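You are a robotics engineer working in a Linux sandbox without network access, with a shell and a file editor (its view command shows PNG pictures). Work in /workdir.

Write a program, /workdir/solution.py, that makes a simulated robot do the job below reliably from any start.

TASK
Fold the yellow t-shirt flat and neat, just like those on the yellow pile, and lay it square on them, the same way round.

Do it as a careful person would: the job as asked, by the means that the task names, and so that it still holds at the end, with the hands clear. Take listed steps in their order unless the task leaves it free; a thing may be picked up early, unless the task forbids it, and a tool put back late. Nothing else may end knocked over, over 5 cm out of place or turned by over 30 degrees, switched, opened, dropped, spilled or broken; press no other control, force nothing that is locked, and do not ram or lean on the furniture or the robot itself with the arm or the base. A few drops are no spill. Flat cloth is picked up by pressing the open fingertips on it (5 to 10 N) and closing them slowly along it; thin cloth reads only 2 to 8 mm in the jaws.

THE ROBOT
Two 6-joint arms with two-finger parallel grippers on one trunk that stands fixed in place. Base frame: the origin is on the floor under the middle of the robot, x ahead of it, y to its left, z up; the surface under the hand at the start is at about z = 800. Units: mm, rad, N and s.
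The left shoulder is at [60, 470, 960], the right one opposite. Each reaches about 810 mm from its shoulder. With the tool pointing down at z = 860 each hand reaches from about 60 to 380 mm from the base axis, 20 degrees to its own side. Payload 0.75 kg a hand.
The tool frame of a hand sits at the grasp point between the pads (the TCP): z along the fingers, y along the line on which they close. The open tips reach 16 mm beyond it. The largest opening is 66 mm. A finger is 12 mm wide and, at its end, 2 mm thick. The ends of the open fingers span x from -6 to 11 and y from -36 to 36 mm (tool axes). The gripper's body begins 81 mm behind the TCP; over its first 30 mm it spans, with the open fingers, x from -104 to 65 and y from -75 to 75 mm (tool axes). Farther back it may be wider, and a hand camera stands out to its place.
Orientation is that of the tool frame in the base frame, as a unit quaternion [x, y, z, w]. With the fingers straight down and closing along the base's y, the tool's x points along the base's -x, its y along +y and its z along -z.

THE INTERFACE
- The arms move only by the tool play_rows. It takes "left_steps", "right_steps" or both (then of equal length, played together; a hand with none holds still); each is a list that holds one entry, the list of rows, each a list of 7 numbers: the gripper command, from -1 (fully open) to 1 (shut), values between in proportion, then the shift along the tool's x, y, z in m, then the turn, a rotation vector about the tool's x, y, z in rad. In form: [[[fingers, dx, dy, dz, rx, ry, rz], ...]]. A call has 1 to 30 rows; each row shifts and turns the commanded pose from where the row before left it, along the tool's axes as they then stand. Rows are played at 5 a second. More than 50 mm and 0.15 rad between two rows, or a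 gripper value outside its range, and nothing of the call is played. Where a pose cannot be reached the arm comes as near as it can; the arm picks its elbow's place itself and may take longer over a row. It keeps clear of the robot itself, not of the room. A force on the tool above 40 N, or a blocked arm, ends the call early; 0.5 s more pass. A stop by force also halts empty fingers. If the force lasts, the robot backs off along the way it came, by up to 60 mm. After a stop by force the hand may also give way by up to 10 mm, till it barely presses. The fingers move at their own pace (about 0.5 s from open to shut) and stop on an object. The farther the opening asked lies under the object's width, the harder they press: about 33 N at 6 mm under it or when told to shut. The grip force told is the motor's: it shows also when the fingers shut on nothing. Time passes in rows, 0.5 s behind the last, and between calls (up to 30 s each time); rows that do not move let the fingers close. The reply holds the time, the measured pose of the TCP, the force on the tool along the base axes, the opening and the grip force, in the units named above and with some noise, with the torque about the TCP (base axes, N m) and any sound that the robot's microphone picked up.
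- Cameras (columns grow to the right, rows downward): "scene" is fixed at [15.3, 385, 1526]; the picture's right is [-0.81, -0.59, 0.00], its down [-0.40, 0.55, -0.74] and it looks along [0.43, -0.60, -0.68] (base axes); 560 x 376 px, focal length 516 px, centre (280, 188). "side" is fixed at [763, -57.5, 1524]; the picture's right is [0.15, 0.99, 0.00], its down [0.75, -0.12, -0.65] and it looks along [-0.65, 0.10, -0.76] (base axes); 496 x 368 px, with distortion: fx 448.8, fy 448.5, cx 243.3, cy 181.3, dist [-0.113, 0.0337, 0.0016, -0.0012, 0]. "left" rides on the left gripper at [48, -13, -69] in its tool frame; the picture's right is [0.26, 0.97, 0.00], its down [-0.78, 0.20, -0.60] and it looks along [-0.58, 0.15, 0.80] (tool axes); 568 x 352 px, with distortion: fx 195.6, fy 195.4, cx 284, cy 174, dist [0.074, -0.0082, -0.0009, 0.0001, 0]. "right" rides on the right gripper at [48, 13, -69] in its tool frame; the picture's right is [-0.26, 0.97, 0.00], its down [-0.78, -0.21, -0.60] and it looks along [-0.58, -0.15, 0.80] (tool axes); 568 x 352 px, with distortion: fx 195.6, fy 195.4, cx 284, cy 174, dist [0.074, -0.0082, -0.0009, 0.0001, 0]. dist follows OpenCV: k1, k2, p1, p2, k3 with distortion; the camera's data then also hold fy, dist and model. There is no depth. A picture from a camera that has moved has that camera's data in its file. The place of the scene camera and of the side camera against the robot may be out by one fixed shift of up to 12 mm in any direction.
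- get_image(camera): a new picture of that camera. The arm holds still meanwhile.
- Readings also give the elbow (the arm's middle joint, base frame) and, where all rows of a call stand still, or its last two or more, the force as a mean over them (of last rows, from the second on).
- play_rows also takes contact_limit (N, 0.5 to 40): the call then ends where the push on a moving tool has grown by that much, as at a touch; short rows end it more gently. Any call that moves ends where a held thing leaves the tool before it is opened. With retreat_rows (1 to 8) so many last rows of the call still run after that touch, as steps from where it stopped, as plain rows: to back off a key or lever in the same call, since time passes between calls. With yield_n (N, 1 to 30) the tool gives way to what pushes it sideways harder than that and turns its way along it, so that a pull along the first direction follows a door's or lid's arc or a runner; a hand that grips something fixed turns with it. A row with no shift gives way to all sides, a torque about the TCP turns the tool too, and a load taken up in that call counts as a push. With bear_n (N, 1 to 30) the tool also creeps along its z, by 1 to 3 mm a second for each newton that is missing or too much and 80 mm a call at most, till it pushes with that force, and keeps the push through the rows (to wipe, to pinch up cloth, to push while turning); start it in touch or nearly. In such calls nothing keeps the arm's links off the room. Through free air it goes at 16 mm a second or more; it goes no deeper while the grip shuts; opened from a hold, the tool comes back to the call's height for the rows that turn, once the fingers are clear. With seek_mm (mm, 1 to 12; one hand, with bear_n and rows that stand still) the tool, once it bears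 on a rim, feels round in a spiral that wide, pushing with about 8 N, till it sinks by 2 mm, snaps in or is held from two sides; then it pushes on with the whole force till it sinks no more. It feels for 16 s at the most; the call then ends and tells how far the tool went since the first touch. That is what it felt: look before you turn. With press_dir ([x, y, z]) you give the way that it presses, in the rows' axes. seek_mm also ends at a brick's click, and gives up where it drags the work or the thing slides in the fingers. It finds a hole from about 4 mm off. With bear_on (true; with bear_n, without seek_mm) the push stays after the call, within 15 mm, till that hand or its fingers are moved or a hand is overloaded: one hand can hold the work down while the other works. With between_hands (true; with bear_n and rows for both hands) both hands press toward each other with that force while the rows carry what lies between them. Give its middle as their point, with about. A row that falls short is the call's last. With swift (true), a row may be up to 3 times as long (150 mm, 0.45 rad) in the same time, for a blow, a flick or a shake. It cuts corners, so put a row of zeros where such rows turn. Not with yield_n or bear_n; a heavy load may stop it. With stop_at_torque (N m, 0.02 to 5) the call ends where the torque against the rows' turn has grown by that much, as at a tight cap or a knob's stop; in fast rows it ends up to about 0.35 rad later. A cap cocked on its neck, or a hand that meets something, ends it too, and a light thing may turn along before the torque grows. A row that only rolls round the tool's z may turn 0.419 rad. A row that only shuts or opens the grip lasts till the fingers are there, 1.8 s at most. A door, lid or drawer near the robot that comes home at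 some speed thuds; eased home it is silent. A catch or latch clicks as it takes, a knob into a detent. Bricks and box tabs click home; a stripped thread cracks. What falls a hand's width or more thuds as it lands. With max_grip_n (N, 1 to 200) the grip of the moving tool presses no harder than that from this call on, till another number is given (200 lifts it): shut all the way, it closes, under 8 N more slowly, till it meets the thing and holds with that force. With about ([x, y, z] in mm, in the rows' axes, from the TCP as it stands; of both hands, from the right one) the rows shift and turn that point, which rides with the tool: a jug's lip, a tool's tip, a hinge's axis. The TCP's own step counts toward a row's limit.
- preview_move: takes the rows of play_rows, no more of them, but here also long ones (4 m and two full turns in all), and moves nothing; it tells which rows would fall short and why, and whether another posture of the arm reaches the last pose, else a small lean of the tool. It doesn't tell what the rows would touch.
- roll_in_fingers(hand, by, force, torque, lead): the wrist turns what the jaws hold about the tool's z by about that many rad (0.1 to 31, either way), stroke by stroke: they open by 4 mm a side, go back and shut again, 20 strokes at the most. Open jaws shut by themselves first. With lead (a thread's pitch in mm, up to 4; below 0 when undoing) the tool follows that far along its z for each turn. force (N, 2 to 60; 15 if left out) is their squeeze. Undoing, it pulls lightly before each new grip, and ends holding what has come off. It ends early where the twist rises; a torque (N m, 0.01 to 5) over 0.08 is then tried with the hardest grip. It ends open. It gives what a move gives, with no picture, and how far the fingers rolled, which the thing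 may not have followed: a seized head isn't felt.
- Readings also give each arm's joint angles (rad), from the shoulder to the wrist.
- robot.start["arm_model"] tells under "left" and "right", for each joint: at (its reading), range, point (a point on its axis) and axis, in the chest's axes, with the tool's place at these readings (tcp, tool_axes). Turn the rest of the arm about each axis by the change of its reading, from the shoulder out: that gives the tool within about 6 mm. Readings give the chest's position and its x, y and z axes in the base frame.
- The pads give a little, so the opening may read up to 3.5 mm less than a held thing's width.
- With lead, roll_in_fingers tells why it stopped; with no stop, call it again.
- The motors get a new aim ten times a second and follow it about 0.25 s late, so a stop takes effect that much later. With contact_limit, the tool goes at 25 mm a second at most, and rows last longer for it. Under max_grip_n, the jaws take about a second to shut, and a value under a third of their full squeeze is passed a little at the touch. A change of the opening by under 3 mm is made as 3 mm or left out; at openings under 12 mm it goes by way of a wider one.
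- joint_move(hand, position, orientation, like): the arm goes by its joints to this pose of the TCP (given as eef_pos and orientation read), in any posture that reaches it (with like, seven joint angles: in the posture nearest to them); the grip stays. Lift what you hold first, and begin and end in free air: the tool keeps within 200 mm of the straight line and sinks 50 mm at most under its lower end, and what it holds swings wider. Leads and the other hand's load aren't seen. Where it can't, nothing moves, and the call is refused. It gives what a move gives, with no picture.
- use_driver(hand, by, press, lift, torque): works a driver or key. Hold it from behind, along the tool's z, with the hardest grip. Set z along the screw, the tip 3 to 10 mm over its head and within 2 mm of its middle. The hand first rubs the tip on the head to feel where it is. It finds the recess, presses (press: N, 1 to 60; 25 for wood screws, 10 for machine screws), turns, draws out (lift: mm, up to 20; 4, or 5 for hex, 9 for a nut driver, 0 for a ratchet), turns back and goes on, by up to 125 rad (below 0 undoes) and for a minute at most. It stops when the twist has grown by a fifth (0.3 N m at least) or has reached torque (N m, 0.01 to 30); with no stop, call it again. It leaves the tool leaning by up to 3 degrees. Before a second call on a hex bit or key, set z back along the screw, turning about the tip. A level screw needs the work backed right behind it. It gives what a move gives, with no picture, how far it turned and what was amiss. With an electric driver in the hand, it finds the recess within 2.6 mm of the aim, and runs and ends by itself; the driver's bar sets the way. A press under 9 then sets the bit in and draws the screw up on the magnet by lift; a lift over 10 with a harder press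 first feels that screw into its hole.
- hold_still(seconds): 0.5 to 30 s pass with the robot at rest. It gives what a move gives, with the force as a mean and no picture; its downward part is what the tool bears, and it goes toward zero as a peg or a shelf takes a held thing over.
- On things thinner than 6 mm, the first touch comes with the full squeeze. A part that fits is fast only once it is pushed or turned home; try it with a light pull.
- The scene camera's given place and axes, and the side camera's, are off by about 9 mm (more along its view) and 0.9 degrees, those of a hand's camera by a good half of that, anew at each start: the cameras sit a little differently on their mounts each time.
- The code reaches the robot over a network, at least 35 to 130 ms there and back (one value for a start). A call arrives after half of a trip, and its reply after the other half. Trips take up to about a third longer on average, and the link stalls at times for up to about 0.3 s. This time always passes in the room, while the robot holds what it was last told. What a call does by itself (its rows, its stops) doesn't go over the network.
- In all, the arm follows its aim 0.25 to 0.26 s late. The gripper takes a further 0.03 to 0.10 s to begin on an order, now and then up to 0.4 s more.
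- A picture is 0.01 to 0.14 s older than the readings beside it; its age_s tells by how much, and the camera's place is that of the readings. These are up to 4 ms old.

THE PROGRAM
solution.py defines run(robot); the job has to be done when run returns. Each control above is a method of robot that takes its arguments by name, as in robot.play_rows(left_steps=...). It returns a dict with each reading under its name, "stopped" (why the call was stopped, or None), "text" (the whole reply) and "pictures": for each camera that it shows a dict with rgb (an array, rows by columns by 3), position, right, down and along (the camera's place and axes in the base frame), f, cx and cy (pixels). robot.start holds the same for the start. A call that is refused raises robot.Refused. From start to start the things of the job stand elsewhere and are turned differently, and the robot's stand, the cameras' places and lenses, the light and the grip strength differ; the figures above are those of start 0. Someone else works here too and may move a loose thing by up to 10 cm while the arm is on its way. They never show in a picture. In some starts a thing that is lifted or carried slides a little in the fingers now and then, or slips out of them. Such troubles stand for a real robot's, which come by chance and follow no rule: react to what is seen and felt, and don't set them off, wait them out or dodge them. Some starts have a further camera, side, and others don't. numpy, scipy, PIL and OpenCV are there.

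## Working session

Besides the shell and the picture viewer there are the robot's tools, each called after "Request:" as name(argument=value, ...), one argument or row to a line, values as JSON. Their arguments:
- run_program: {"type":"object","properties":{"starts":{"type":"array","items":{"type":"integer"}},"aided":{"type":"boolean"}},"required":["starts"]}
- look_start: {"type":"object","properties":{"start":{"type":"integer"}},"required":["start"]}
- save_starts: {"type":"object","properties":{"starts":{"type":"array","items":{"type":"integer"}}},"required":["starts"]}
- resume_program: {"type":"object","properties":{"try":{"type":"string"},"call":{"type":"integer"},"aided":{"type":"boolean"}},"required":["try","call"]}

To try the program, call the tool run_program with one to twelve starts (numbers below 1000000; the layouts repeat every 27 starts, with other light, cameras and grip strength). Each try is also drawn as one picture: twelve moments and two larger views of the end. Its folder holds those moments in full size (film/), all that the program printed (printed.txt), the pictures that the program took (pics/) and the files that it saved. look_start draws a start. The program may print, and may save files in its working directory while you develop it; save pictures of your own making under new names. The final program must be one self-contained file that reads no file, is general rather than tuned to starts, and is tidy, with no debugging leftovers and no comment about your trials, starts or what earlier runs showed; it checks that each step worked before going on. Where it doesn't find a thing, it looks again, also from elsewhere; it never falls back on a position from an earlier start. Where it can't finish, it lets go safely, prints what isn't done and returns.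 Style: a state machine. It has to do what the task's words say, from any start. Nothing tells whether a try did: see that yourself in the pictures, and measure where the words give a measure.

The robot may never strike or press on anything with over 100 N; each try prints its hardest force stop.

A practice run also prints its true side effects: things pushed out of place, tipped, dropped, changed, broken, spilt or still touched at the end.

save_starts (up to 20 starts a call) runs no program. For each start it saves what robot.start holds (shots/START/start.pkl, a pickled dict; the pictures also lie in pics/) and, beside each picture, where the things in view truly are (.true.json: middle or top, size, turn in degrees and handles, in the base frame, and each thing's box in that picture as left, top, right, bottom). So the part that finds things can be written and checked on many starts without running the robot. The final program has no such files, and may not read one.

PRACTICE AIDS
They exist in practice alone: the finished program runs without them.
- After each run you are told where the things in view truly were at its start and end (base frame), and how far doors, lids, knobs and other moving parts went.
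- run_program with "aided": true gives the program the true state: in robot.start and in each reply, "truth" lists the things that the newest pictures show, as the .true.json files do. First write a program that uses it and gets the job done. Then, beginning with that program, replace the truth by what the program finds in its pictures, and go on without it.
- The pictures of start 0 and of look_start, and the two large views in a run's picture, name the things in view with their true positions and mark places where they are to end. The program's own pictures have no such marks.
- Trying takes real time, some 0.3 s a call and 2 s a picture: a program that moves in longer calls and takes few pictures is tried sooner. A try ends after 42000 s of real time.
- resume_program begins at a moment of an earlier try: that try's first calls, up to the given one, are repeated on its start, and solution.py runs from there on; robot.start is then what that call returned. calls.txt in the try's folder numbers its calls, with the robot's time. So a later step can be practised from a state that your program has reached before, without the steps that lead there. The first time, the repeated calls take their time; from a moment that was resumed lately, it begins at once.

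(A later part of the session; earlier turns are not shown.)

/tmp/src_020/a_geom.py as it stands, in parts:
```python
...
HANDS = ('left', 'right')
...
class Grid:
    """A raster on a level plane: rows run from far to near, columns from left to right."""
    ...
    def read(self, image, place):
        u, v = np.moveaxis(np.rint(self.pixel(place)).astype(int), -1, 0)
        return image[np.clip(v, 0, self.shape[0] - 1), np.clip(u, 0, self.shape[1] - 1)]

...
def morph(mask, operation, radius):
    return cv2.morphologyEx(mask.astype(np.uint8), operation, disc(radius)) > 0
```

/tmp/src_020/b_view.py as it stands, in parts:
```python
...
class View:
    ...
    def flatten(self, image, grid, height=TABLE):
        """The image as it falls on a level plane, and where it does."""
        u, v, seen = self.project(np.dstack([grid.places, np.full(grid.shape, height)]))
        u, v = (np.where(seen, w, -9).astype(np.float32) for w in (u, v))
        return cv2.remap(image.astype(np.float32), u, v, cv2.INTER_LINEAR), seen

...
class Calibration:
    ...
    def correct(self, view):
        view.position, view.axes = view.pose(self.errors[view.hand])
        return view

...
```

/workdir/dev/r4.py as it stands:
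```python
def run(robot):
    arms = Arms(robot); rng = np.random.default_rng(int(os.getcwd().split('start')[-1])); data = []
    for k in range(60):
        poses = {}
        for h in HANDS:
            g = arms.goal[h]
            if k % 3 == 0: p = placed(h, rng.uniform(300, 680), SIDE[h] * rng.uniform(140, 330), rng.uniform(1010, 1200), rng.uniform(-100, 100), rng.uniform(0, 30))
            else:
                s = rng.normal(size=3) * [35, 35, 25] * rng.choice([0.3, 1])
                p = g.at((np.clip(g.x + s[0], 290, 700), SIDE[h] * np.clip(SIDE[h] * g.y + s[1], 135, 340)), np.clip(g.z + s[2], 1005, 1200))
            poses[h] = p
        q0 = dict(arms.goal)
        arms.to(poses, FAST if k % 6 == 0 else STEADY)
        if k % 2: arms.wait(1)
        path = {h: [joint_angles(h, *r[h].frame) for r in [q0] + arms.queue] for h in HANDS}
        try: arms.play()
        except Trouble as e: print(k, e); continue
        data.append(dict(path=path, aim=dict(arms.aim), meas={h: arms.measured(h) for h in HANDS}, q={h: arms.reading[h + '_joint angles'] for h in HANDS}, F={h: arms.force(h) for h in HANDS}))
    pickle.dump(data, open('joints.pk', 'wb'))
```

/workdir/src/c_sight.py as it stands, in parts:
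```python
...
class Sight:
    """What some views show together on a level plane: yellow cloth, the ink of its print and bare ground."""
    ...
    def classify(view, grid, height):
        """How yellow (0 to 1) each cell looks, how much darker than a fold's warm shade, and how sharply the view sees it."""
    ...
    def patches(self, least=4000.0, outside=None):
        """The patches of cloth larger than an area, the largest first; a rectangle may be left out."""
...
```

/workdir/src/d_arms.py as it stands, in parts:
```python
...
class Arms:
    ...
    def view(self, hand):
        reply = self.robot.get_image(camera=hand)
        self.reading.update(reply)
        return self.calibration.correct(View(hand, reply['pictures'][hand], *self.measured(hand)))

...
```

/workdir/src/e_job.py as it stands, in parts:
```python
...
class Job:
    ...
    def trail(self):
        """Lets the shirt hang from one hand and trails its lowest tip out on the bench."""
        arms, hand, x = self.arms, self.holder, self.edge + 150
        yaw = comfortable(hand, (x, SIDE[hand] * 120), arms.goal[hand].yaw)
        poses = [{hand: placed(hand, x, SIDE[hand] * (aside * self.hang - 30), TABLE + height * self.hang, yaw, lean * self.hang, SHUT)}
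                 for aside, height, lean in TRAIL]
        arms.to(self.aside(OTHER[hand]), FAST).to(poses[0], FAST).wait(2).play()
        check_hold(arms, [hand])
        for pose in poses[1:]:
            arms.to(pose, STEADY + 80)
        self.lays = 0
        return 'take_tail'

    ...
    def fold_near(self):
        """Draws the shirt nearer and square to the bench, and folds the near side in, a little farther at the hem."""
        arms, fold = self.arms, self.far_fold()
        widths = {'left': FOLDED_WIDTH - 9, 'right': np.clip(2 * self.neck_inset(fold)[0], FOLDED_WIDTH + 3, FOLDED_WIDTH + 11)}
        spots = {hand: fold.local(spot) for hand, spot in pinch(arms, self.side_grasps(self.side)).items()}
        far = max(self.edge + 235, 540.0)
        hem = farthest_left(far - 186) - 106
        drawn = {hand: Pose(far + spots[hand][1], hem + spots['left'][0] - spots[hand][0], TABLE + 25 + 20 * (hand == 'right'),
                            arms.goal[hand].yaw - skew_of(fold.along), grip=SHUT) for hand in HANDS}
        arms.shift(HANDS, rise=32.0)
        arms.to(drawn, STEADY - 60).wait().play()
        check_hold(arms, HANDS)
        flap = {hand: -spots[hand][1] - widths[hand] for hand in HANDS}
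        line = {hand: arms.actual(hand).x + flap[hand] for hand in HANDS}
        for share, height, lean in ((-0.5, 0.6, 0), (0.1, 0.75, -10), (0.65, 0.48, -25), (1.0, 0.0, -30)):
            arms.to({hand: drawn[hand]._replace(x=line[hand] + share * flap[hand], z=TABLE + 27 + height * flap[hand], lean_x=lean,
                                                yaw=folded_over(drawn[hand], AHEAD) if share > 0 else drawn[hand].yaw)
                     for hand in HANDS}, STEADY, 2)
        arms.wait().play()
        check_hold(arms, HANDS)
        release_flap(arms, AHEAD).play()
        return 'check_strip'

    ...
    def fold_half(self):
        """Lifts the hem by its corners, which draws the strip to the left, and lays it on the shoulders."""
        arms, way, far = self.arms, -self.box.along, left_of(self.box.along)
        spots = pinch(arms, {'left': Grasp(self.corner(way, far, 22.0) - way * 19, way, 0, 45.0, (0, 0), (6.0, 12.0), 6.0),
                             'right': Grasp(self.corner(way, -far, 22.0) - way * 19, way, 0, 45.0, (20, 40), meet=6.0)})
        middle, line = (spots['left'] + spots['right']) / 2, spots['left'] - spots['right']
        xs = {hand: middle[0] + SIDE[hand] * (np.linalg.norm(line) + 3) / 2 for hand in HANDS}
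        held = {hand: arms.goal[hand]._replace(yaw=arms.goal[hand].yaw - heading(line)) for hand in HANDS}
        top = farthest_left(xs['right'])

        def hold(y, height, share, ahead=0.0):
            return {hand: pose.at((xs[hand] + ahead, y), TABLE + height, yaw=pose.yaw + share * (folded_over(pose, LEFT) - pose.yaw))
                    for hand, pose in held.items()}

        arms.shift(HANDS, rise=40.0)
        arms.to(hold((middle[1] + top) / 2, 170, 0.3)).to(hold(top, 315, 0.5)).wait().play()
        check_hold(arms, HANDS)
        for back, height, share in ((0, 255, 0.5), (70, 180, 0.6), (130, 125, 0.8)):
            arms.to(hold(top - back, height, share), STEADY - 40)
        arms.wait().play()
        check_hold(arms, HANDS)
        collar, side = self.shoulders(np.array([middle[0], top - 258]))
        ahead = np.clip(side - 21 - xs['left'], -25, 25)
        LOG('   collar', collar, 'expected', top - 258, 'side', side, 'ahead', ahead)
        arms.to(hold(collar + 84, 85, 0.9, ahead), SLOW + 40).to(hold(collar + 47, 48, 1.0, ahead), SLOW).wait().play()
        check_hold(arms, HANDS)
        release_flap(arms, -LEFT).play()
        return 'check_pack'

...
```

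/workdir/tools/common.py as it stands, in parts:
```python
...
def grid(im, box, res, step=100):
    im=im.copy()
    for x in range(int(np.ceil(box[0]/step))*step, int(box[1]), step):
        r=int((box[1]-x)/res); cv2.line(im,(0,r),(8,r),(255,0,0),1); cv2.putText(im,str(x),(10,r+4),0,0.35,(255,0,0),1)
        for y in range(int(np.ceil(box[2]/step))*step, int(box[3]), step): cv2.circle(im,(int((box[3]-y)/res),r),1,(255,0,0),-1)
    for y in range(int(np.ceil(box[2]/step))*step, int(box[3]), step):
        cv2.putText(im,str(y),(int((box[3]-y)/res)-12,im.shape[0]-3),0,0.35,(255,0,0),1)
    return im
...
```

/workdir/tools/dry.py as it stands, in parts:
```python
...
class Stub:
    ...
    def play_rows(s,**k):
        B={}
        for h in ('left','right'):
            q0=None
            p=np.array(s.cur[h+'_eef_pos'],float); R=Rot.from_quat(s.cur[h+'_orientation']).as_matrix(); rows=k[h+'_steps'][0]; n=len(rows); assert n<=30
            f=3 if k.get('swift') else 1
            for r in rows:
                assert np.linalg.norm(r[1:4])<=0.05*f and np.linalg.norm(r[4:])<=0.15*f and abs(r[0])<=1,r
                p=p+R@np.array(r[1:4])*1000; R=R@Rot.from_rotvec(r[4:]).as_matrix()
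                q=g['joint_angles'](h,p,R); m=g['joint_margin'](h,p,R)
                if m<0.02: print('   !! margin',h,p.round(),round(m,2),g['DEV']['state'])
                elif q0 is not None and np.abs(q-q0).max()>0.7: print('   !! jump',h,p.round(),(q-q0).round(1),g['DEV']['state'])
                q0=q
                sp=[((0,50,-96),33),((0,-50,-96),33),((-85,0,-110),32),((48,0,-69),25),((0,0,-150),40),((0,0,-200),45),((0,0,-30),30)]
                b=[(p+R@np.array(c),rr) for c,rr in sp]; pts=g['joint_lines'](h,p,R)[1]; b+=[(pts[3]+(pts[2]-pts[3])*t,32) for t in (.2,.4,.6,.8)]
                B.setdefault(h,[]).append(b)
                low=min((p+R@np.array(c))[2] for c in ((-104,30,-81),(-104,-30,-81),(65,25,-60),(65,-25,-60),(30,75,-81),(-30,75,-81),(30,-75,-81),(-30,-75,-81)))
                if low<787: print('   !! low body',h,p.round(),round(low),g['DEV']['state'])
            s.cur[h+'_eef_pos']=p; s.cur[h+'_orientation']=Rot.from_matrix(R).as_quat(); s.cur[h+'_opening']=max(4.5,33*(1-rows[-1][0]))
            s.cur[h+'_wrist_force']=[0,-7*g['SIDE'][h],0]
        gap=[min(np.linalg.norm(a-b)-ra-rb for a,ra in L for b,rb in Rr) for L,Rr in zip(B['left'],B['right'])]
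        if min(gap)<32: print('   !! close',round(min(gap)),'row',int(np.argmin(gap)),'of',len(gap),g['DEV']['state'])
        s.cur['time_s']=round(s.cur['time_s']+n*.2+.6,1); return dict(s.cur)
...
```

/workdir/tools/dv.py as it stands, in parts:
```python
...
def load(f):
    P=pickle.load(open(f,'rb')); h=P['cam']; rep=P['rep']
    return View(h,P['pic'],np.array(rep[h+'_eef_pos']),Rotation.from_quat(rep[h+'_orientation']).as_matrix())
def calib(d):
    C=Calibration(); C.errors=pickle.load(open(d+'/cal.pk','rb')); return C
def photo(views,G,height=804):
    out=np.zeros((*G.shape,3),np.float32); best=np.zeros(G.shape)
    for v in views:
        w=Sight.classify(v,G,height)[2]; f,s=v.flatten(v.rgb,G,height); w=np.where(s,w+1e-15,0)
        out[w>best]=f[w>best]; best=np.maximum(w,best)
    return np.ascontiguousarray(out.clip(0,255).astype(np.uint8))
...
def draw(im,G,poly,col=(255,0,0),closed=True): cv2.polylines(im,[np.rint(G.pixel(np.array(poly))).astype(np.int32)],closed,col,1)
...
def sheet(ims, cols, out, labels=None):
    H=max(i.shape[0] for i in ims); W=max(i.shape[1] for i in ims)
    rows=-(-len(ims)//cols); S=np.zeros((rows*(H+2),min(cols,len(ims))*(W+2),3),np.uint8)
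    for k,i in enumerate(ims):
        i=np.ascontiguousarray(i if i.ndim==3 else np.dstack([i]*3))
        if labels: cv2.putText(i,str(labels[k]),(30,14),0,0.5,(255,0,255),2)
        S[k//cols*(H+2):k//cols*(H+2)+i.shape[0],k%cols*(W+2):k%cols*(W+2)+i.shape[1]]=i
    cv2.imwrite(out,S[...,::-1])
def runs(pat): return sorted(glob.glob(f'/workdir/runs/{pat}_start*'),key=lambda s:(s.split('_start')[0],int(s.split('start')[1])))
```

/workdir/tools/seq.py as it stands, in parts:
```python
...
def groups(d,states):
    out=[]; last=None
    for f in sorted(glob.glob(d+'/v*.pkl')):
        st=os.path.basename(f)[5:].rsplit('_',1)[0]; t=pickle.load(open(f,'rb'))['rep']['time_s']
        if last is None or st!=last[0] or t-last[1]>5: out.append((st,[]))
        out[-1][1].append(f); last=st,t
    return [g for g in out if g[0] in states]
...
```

View /workdir/view/a.png

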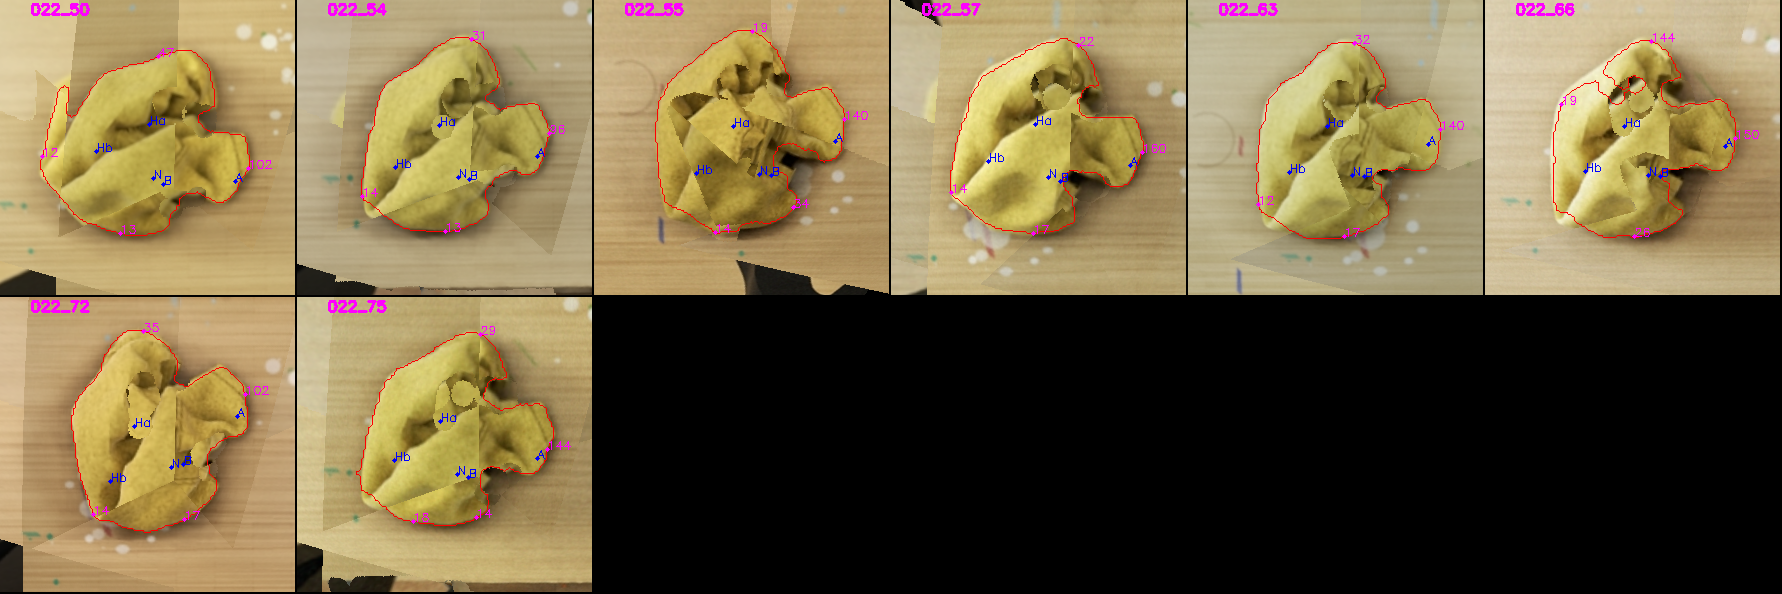

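```bash
cd /workdir; export OMP_NUM_THREADS=1; python3 - <<'E'
exec(open('/workdir/tools/seq.py').read().rsplit('if __name__',1)[0])
S=pickle.load(open('shots/0/start.pkl','rb'))
for h in HANDS:
    m=S['arm_model'][h]; print(h,[ (j['range'],j['axis']) for j in m['joints']] if 'joints' in m else m)
d='runs/022_start66'; C=calib(d); F=groups(d,['pick_up'])[0][1]; V=[C.correct(load(f)) for f in F]
G=Grid(340,680,-240,100,1.0); ims=[]
for v in V:
    f,s=v.flatten(v.rgb,G,804); y,_,w=Sight.classify(v,G,804)
    ims+=[f.clip(0,255).astype(np.uint8),(y*255*(w>0)).astype(np.uint8),((f[...,:2].min(-1)>248)*255).astype(np.uint8)]
    for p in [(575,-10),(560,10),(600,60),(500,-60)]: print(p,G.read(f,np.array(p,float)).round(),round(float(G.read(y,np.array(p,float))),2),end=' | ')
    print()
sheet(ims,3,'view/a.png')
E
```

```text
left {'at': [0.88087, 0.15882, 0.0, 1.4303, -0.00105, 1.56591, 0.87947], 'range': [[-3.05433, 3.05433], [-1.81514, 1.22173], [0.0, 0.0], [0.03491, 3.10669], [-3.05433, 3.05433], [-1.8326, 2.19911], [-3.05433, 3.05433]], 'point': [[60.0, 470.0, -48.0], [60.0, 470.0, 0.0], [60.0, 470.0, 0.0], [127.6, 388.0, 286.8], [254.9, 233.8, 283.1], [318.6, 156.7, 281.3], [317.7, 157.9, 176.5]], 'axis': [[0.0, 0.0, -1.0], [0.7713, 0.6365, 0.0], [0.0, 0.0, 0.0], [0.7713, 0.6365, 0.0], [-0.6364, 0.7711, 0.0184], [0.7713, 0.6365, 0.0011], [0.0079, -0.0112, 0.9999]], 'slides': [False, False, False, False, False, False, False], 'tcp': [317.1, 158.9, 81.5], 'tool_axes': [[-1.0, 0.0005, 0.0071], [0.0006, 0.9999, 0.0112], [-0.0071, 0.0112, -0.9999]]}
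right {'at': [1.04249, 0.13544, 0.0, 1.3528, -0.0007, 1.66243, 1.03952], 'range': [[-3.05433, 3.05433], [-1.81514, 1.22173], [0.0, 0.0], [0.03491, 3.10669], [-3.05433, 3.05433], [-1.8326, 2.19911], [-3.05433, 3.05433]], 'point': [[60.0, -470.0, -48.1], [60.0, -470.0, 0.0], [60.0, -470.0, 0.0], [110.2, -384.0, 289.2], [210.6, -211.9, 305.7], [260.9, -125.8, 313.9], [260.4, -126.7, 209.2]], 'axis': [[0.0, 0.0, 1.0], [-0.8637, 0.504, 0.0], [0.0, 0.0, 0.0], [-0.8637, 0.504, 0.0], [0.5023, 0.8607, 0.0825], [-0.8637, 0.5041, -0.0006], [-0.0041, -0.0082, -1.0]], 'slides': [False, False, False, False, False, False, False], 'tcp': [260.1, -127.5, 114.2], 'tool_axes': [[-1.0, -0.0022, 0.0033], [-0.0022, 1.0, -0.0082], [-0.0033, -0.0082, -1.0]]}
(575, -10) [166. 140.  56.] 1.0 | (560, 10) [162. 136.  53.] 1.0 | (600, 60) [213. 197. 168.] 0.0 | (500, -60) [213. 202. 118.] 0.88 | 
(575, -10) [44. 30.  3.] 1.0 | (560, 10) [113.  87.  31.] 1.0 | (600, 60) [220. 209. 191.] 0.0 | (500, -60) [166. 145.  62.] 1.0 | 
(575, -10) [239. 236. 196.] 0.2 | (560, 10) [234. 227. 170.] 0.39 | (600, 60) [217. 203. 171.] 0.0 | (500, -60) [208. 193. 102.] 1.0 | 
```

View /workdir/view/a.png

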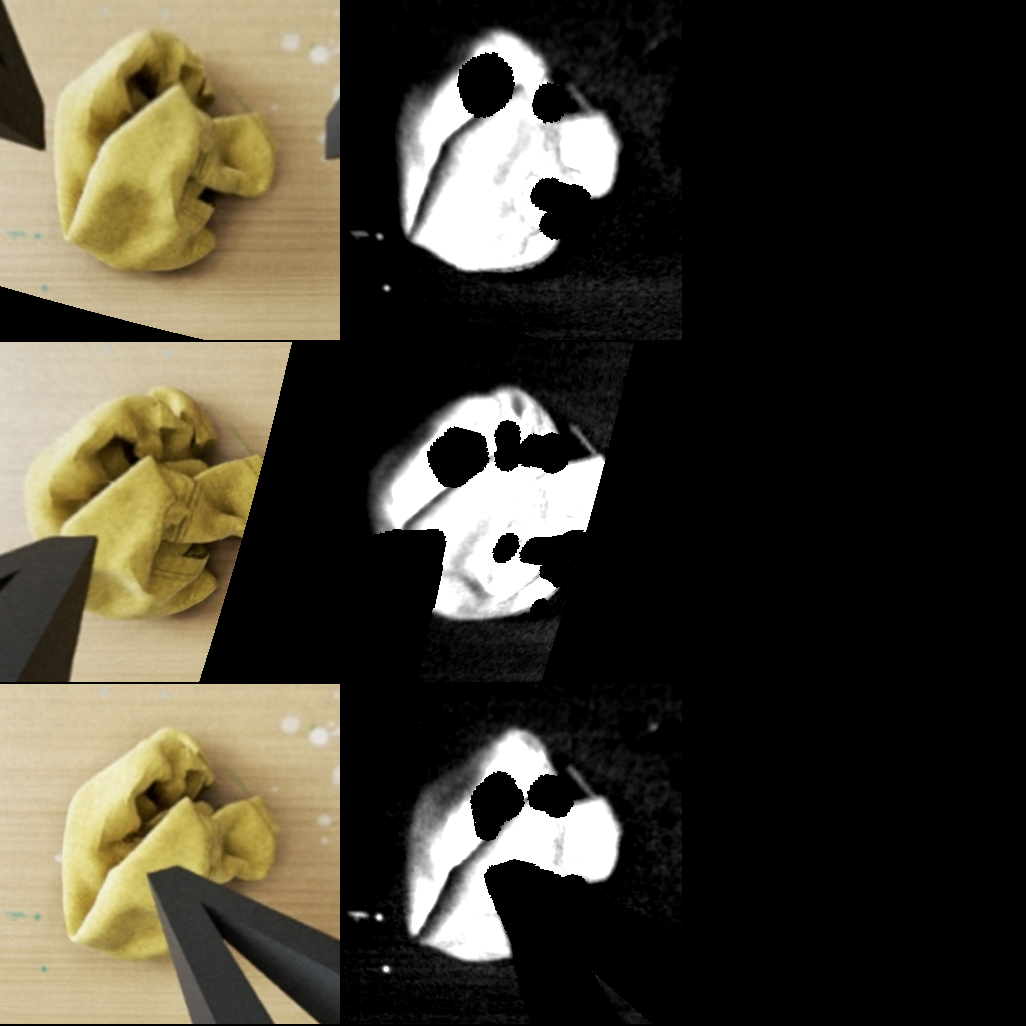

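```bash
cd /workdir; export OMP_NUM_THREADS=1; cp src/c_sight.py /tmp/c_sight_022.py; cp src/e_job.py /tmp/e_job_022.py; cp src/d_arms.py /tmp/d_arms_022.py; cat tools/sub.py; cat > /tmp/t1.py <<'E'
exec(open('/workdir/tools/seq.py').read().rsplit('if __name__',1)[0])
old=Sight.classify
def make(top,k):
  def classify(view, grid, height):
        rgb = cv2.GaussianBlur(view.rgb, (0, 0), 0.6)
        tone = np.log(rgb + 8)
        lin = tone - np.log(top - rgb)
        light = cv2.GaussianBlur(view.rgb.max(-1), (0, 0), 1.0)
        dark = light < 0.45 * np.percentile(light, 85)
        fingers = morph(morph(dark, cv2.MORPH_OPEN, 3), cv2.MORPH_DILATE, 4)
        flat, seen = view.flatten(np.dstack([lin @ (-1.5,2.5,-1.0), tone @ (-1.0, 0.4, 0.27), fingers]), grid, height)
        seen &= flat[..., 2] < 0.01
        drop = view.position[2] - height
        distance = np.hypot(np.linalg.norm(grid.places - view.position[:2], axis=-1), drop)
        seen &= distance < 2.3 * drop
        if seen.sum() < 500:
            return np.zeros((3, *grid.shape), np.float32)
        index = flat[..., 0]
        wood = np.percentile(index[seen], 20)
        wood = np.median(index[seen & (index < wood + 0.12*k)])
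        coloured = seen & (index > wood + 0.18*k)
        if coloured.sum() < 200:
            return np.zeros(grid.shape), np.zeros(grid.shape), seen * (drop / distance ** 2) ** 2
        cloth = np.percentile(index[coloured], 30)
        yellow = np.clip((index - wood) / (cloth - wood), 0, 1)
        return yellow, flat[..., 1] - np.median(flat[..., 1][coloured]), seen * (drop / distance ** 2) ** 2
  return classify
new=make(290.,1.7)
out=[]
for d in runs('021')+runs('022'):
    C=calib(d)
    for st,F in groups(d,['pick_up','take_tail','assess','check_strip','check_pack','grab','take_cuff','pick_cuff'])[:9]:
        V=[C.correct(load(f)) for f in F]; G=Grid(240,800,-400,360,2.0); R=[]
        for c in (old,new):
            Sight.classify=staticmethod(c); P=Sight(V,G).patches(); R.append(P[0] if P else None)
        if R[0] is None or R[1] is None: print(d,st,R); continue
        x=R[0].mask^R[1].mask; big=morph(x,cv2.MORPH_OPEN,1).sum()*4
        out.append((big,d,st,F,R[0].outline,R[1].outline,R[1].area-R[0].area,len(R[0].outline)))
Sight.classify=staticmethod(old)
out.sort(key=lambda o:-o[0]); print([o[0] for o in out]); print('mean growth mm',np.mean([o[6]/o[7]/2 for o in out]))
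ims=[];lab=[]
for big,d,st,F,a,b,*_ in out[:15]:
    C=calib(d); V=[C.correct(load(f)) for f in F]; G=Grid(240,800,-400,360,2.0); im=photo(V,G); draw(im,G,a,(255,0,0)); draw(im,G,b,(0,0,255)); ims.append(im); lab.append(d[-11:]+st)
sheet(ims,5,'/workdir/view/a.png',lab)
E
time python3 /tmp/t1.py
```

```text
def sub(path, old, new, count=1):
    path='/workdir/'+path; s=open(path).read(); assert old in s, (path, old); open(path,'w').write(s.replace(old,new,count))
def cut(path, a, b, new=''):
    path='/workdir/'+path; s=open(path).read(); i=s.index(a); j=s.index(b,i); open(path,'w').write(s[:i]+new+s[j:])
[np.int64(6620), np.int64(6548), np.int64(4436), np.int64(3768), np.int64(2888), np.int64(2800), np.int64(2300), np.int64(2004), np.int64(1940), np.int64(1660), np.int64(1548), np.int64(1536), np.int64(1248), np.int64(1100), np.int64(1032), np.int64(1032), np.int64(1004), np.int64(904), np.int64(828), np.int64(740), np.int64(736), np.int64(716), np.int64(692), np.int64(668), np.int64(664), np.int64(608), np.int64(588), np.int64(556), np.int64(544), np.int64(544), np.int64(516), np.int64(504), np.int64(460), np.int64(404), np.int64(368), np.int64(368), np.int64(352), np.int64(352), np.int64(344), np.int64(324), np.int64(308), np.int64(284), np.int64(276), np.int64(212), np.int64(204), np.int64(200), np.int64(196), np.int64(196), np.int64(192), np.int64(188), np.int64(180), np.int64(160), np.int64(156), np.int64(140), np.int64(140), np.int64(136), np.int64(132), np.int64(116), np.int64(108), np.int64(96), np.int64(88), np.int64(84), np.int64(84), np.int64(84), np.int64(80), np.int64(72), np.int64(64), np.int64(64), np.int64(64), np.int64(60), np.int64(44), np.int64(44), np.int64(40), np.int64(32), np.int64(32), np.int64(32), np.int64(20), np.int64(20), np.int64(20), np.int64(20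), np.int64(20), np.int64(20), np.int64(20), np.int64(0), np.int64(0), np.int64(0), np.int64(0), np.int64(0), np.int64(0), np.int64(0), np.int64(0), np.int64(0), np.int64(0), np.int64(0), np.int64(0), np.int64(0), np.int64(0), np.int64(0), np.int64(0), np.int64(0), np.int64(0), np.int64(0), np.int64(0), np.int64(0), np.int64(0), np.int64(0), np.int64(0), np.int64(0), np.int64(0), np.int64(0), np.int64(0), np.int64(0), np.int64(0), np.int64(0), np.int64(0), np.int64(0), np.int64(0), np.int64(0), np.int64(0), np.int64(0), np.int64(0), np.int64(0), np.int64(0), np.int64(0), np.int64(0), np.int64(0), np.int64(0), np.int64(0), np.int64(0), np.int64(0), np.int64(0), np.int64(0)]
mean growth mm -0.009773623592285651
real	0m28.672s
user	0m24.408s
sys	0m4.025s
```

View /workdir/view/a.png

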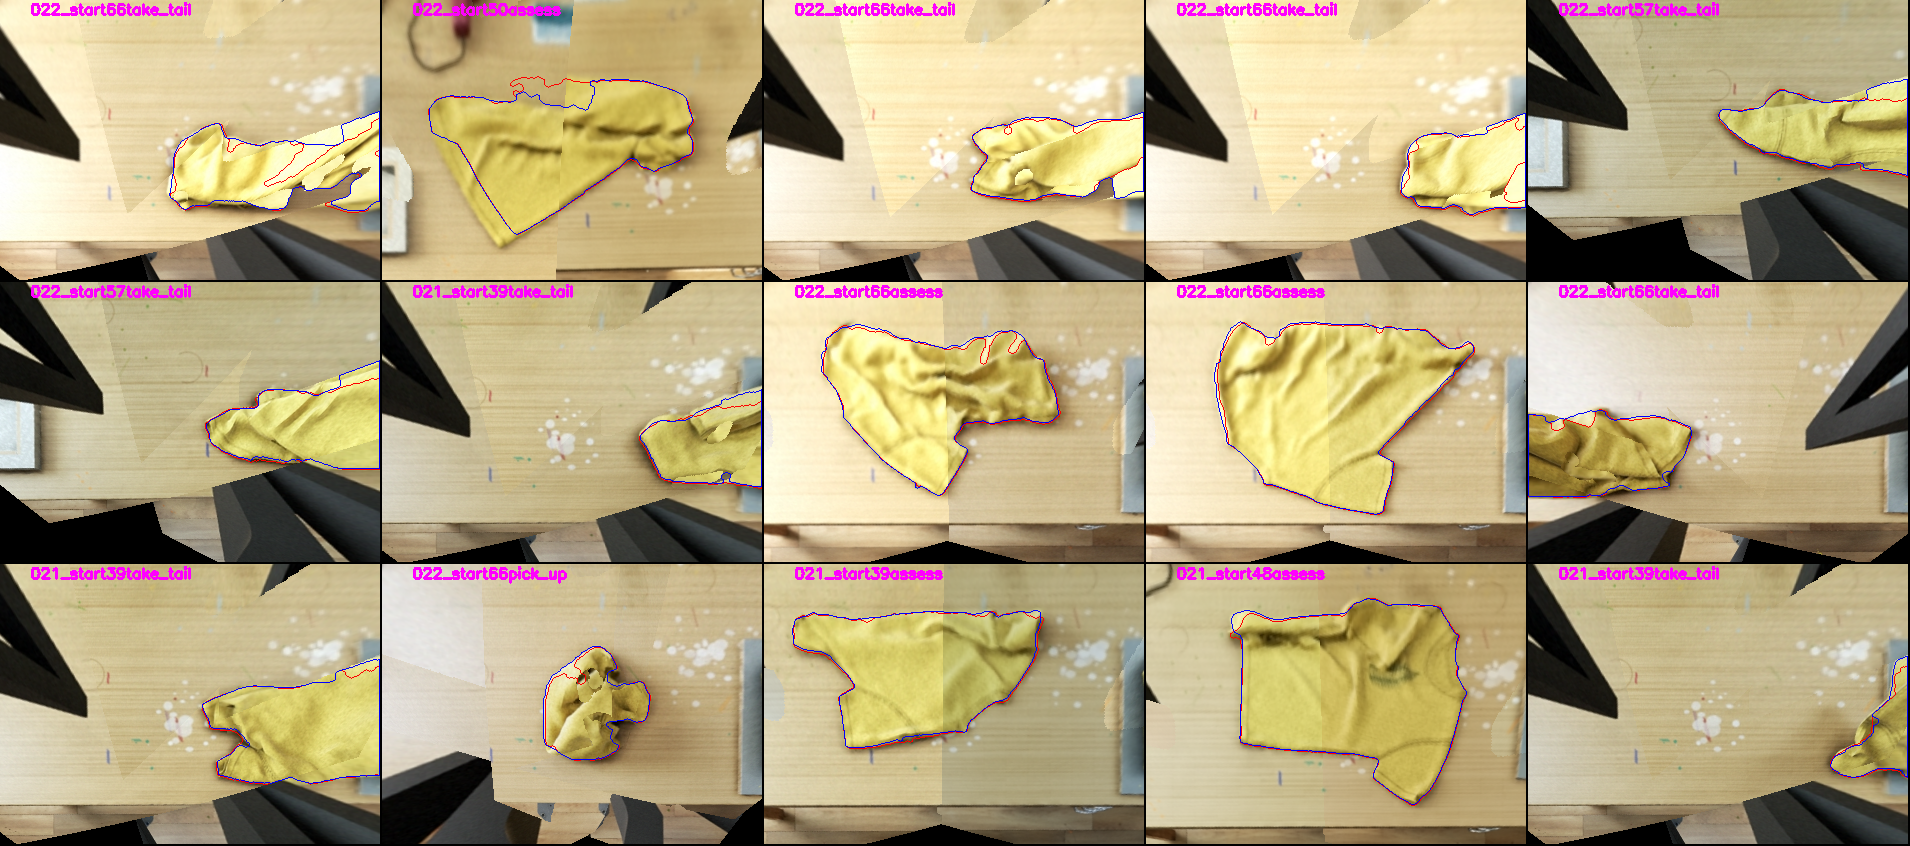

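```bash
cd /workdir; export OMP_NUM_THREADS=1; awk '/== spread/{c++} c==2' runs/022_start50/log.txt | cut -c1-200 | head -24; python3 - <<'E'
exec(open('/workdir/tools/seq.py').read().rsplit('if __name__',1)[0])
np.set_printoptions(precision=2)
R=[]
for d in runs('021')+runs('022'):
    F=sorted(glob.glob(d+'/v*.pkl')); P=[pickle.load(open(f,'rb')) for f in F]
    for f,a,b in zip(F,P,P[1:]):
        if a['cam']=='left' and b['cam']=='right' and b['rep']['time_s']-a['rep']['time_s']<0.5:
            for h in HANDS:
                dp=np.linalg.norm(np.subtract(a['rep'][h+'_eef_pos'],b['rep'][h+'_eef_pos'])); dq=np.abs(np.subtract(a['rep'][h+'_joint angles'],b['rep'][h+'_joint angles'])).max()
                R.append((round(dp,1),round(dq,3),h,f[-36:],round(b['rep']['time_s']-a['rep']['time_s'],2),a['pic'].get('age_s')))
R.sort(reverse=True); print(len(R)); [print(r) for r in R[:14]]
E
```

```text
== spread call 87 t 118.0
   truth [[438, 241, 809], [414, 367, 1070], [433, 194, 805], [525, 104, 804]] neck [346.0, 104.0, 814.0] top 1093.0 corners [[337, 289, 836], [310, 71, 814], [534, 111, 804], [428, 373, 1057]]
   board truth [505.0, -683.0, 804.0] 7.0 top [505.0, -676.0, 840.0] -81.0 seen (array([ 510., -674.]), 9)
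  #88 rows=10 t=120.7 dt=2.7 wall=2741
      l [352, 232, 1190, 0, 8, -6] err=[  1.1  -0.8 -10.1] F=[-0.6 -2.  -2.4] open=3.4
      r [352, -232, 1190, 0, 8, 6] err=[-3.  -0.2 -0.8] F=[-0.2  1.4 -2.3] open=3.4   
  #90 rows=3 t=121.9 dt=1.2 wall=2772
      l [352, 246, 1190, 0, 8, -6] err=[-1.1 -5.4 -9.4] F=[ 2.9 -7.1  1.7] open=3.7
      r [352, -246, 1190, 0, 8, 6] err=[-1.6  3.7 -0.9] F=[2.5 6.9 4. ] open=3.7   
  #91 rows=18 t=126.6 dt=4.7 wall=2861
      l [635, 268, 928, 0, 9, -4] err=[ 3.6  0.8 -4.7] F=[-7.   2.2 -1.8] open=66.0
      r [599, -268, 928, 0, 9, 4] err=[-0.7 -0.8  4.3] F=[ 0.1  0.5 -1. ] open=66.0   
== assess call 91 t 126.6
   truth [[339, 88, 802], [644, 230, 809], [528, -46, 801], [504, -259, 801]] neck [583.0, -253.0, 824.0] top 835.0 corners [[339, 88, 802], [486, -265, 815], [611, -243, 812], [648, 238, 802]]
   board truth [505.0, -683.0, 804.0] 7.0 top [505.0, -676.0, 840.0] -81.0 seen (array([ 510., -674.]), 9)
  #92 rows=6 t=128.6 dt=2.0 wall=2865
      l [252, 135, 1165, 0, 1, -3] err=[1.7 1.9 3.4] F=[ 2.7 -3.6  1.9] open=66.0
      r [252, -135, 1165, 0, 1, 3] err=[-3.   2.5  1.8] F=[-2.2 -3.8 -4.2] open=66.0   
   side [ 6.1 37.4 20.6]
== lay_flat call 94 t 128.6
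   truth [[339, 88, 802], [644, 230, 809], [528, -46, 801], [504, -259, 801]] neck [583.0, -253.0, 824.0] top 835.0 corners [[339, 88, 802], [486, -265, 815], [611, -243, 812], [648, 238, 802]]
   board truth [505.0, -683.0, 804.0] 7.0 top [505.0, -676.0, 840.0] -81.0 seen (array([ 510., -674.]), 9)
  #95 rows=10 t=132.5 dt=3.9 wall=2875
      l [348, 74, 845, -53, 0, 0] err=[ 1.7  0.7 -1.4] F=[1.1 0.2 0.7] open=49.0
594
(np.float64(0.0), np.float64(0.0), 'right', 'uns/022_start75/v028_assess_left.pkl', 0.0, 0.032)
(np.float64(0.0), np.float64(0.0), 'right', 'uns/022_start75/v026_assess_left.pkl', 0.0, 0.041)
(np.float64(0.0), np.float64(0.0), 'right', 'uns/022_start75/v024_assess_left.pkl', 0.0, 0.017)
(np.float64(0.0), np.float64(0.0), 'right', 'uns/022_start75/v022_assess_left.pkl', 0.0, 0.029)
(np.float64(0.0), np.float64(0.0), 'right', 'uns/022_start75/v020_assess_left.pkl', 0.0, 0.039)
(np.float64(0.0), np.float64(0.0), 'right', 'uns/022_start75/v018_assess_left.pkl', 0.0, 0.034)
(np.float64(0.0), np.float64(0.0), 'right', 'uns/022_start72/v049_assess_left.pkl', 0.0, 0.053)
(np.float64(0.0), np.float64(0.0), 'right', 'uns/022_start72/v047_assess_left.pkl', 0.0, 0.034)
(np.float64(0.0), np.float64(0.0), 'right', 'uns/022_start72/v045_assess_left.pkl', 0.0, 0.05)
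(np.float64(0.0), np.float64(0.0), 'right', 'uns/022_start72/v038_assess_left.pkl', 0.0, 0.05)
(np.float64(0.0), np.float64(0.0), 'right', 'uns/022_start72/v029_assess_left.pkl', 0.0, 0.035)
(np.float64(0.0), np.float64(0.0), 'right', 'uns/022_start72/v020_assess_left.pkl', 0.0, 0.037)
(np.float64(0.0), np.float64(0.0), 'right', 'uns/022_start72/v018_assess_left.pkl', 0.0, 0.046)
(np.float64(0.0), np.float64(0.0), 'right', 'uns/022_start66/v047_assess_left.pkl', 0.0, 0.027)
```

```bash
cd /workdir; wc -l src/*.py dev/*.py tools/*
```

```text
   127 src/a_geom.py
   139 src/b_view.py
   276 src/c_sight.py
   369 src/d_arms.py
   575 src/e_job.py
    19 dev/cam.py
    34 dev/d3.py
    12 dev/d4.py
    16 dev/e1.py
    13 dev/e2.py
    27 dev/e3.py
    44 dev/e4.py
     3 dev/exp.py
    79 dev/hooks.py
    18 dev/kin.py
   107 dev/lib0.py
    10 dev/r1.py
    27 dev/r2.py
    30 dev/r3.py
    19 dev/r4.py
    19 dev/r5.py
    26 dev/r6.py
     9 dev/r7.py
     2 tools/build.sh
    21 tools/calsag.py
    22 tools/caltest.py
    35 tools/chain.py
    20 tools/chainopt.py
    18 tools/common.py
     6 tools/crop.py
    41 tools/dry.py
    34 tools/dv.py
    55 tools/fitmodel.py
    15 tools/fl.py
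    12 tools/hf.py
    19 tools/joints.py
    28 tools/joints2.py
    12 tools/mont.py
    18 tools/orth.py
    11 tools/pk.py
    48 tools/reg.py
    19 tools/seq.py
    17 tools/sheet.py
     9 tools/sheet2.py
    22 tools/st.py
     4 tools/sub.py
    15 tools/truepose.py
    10 tools/truths.py
  2511 total
```

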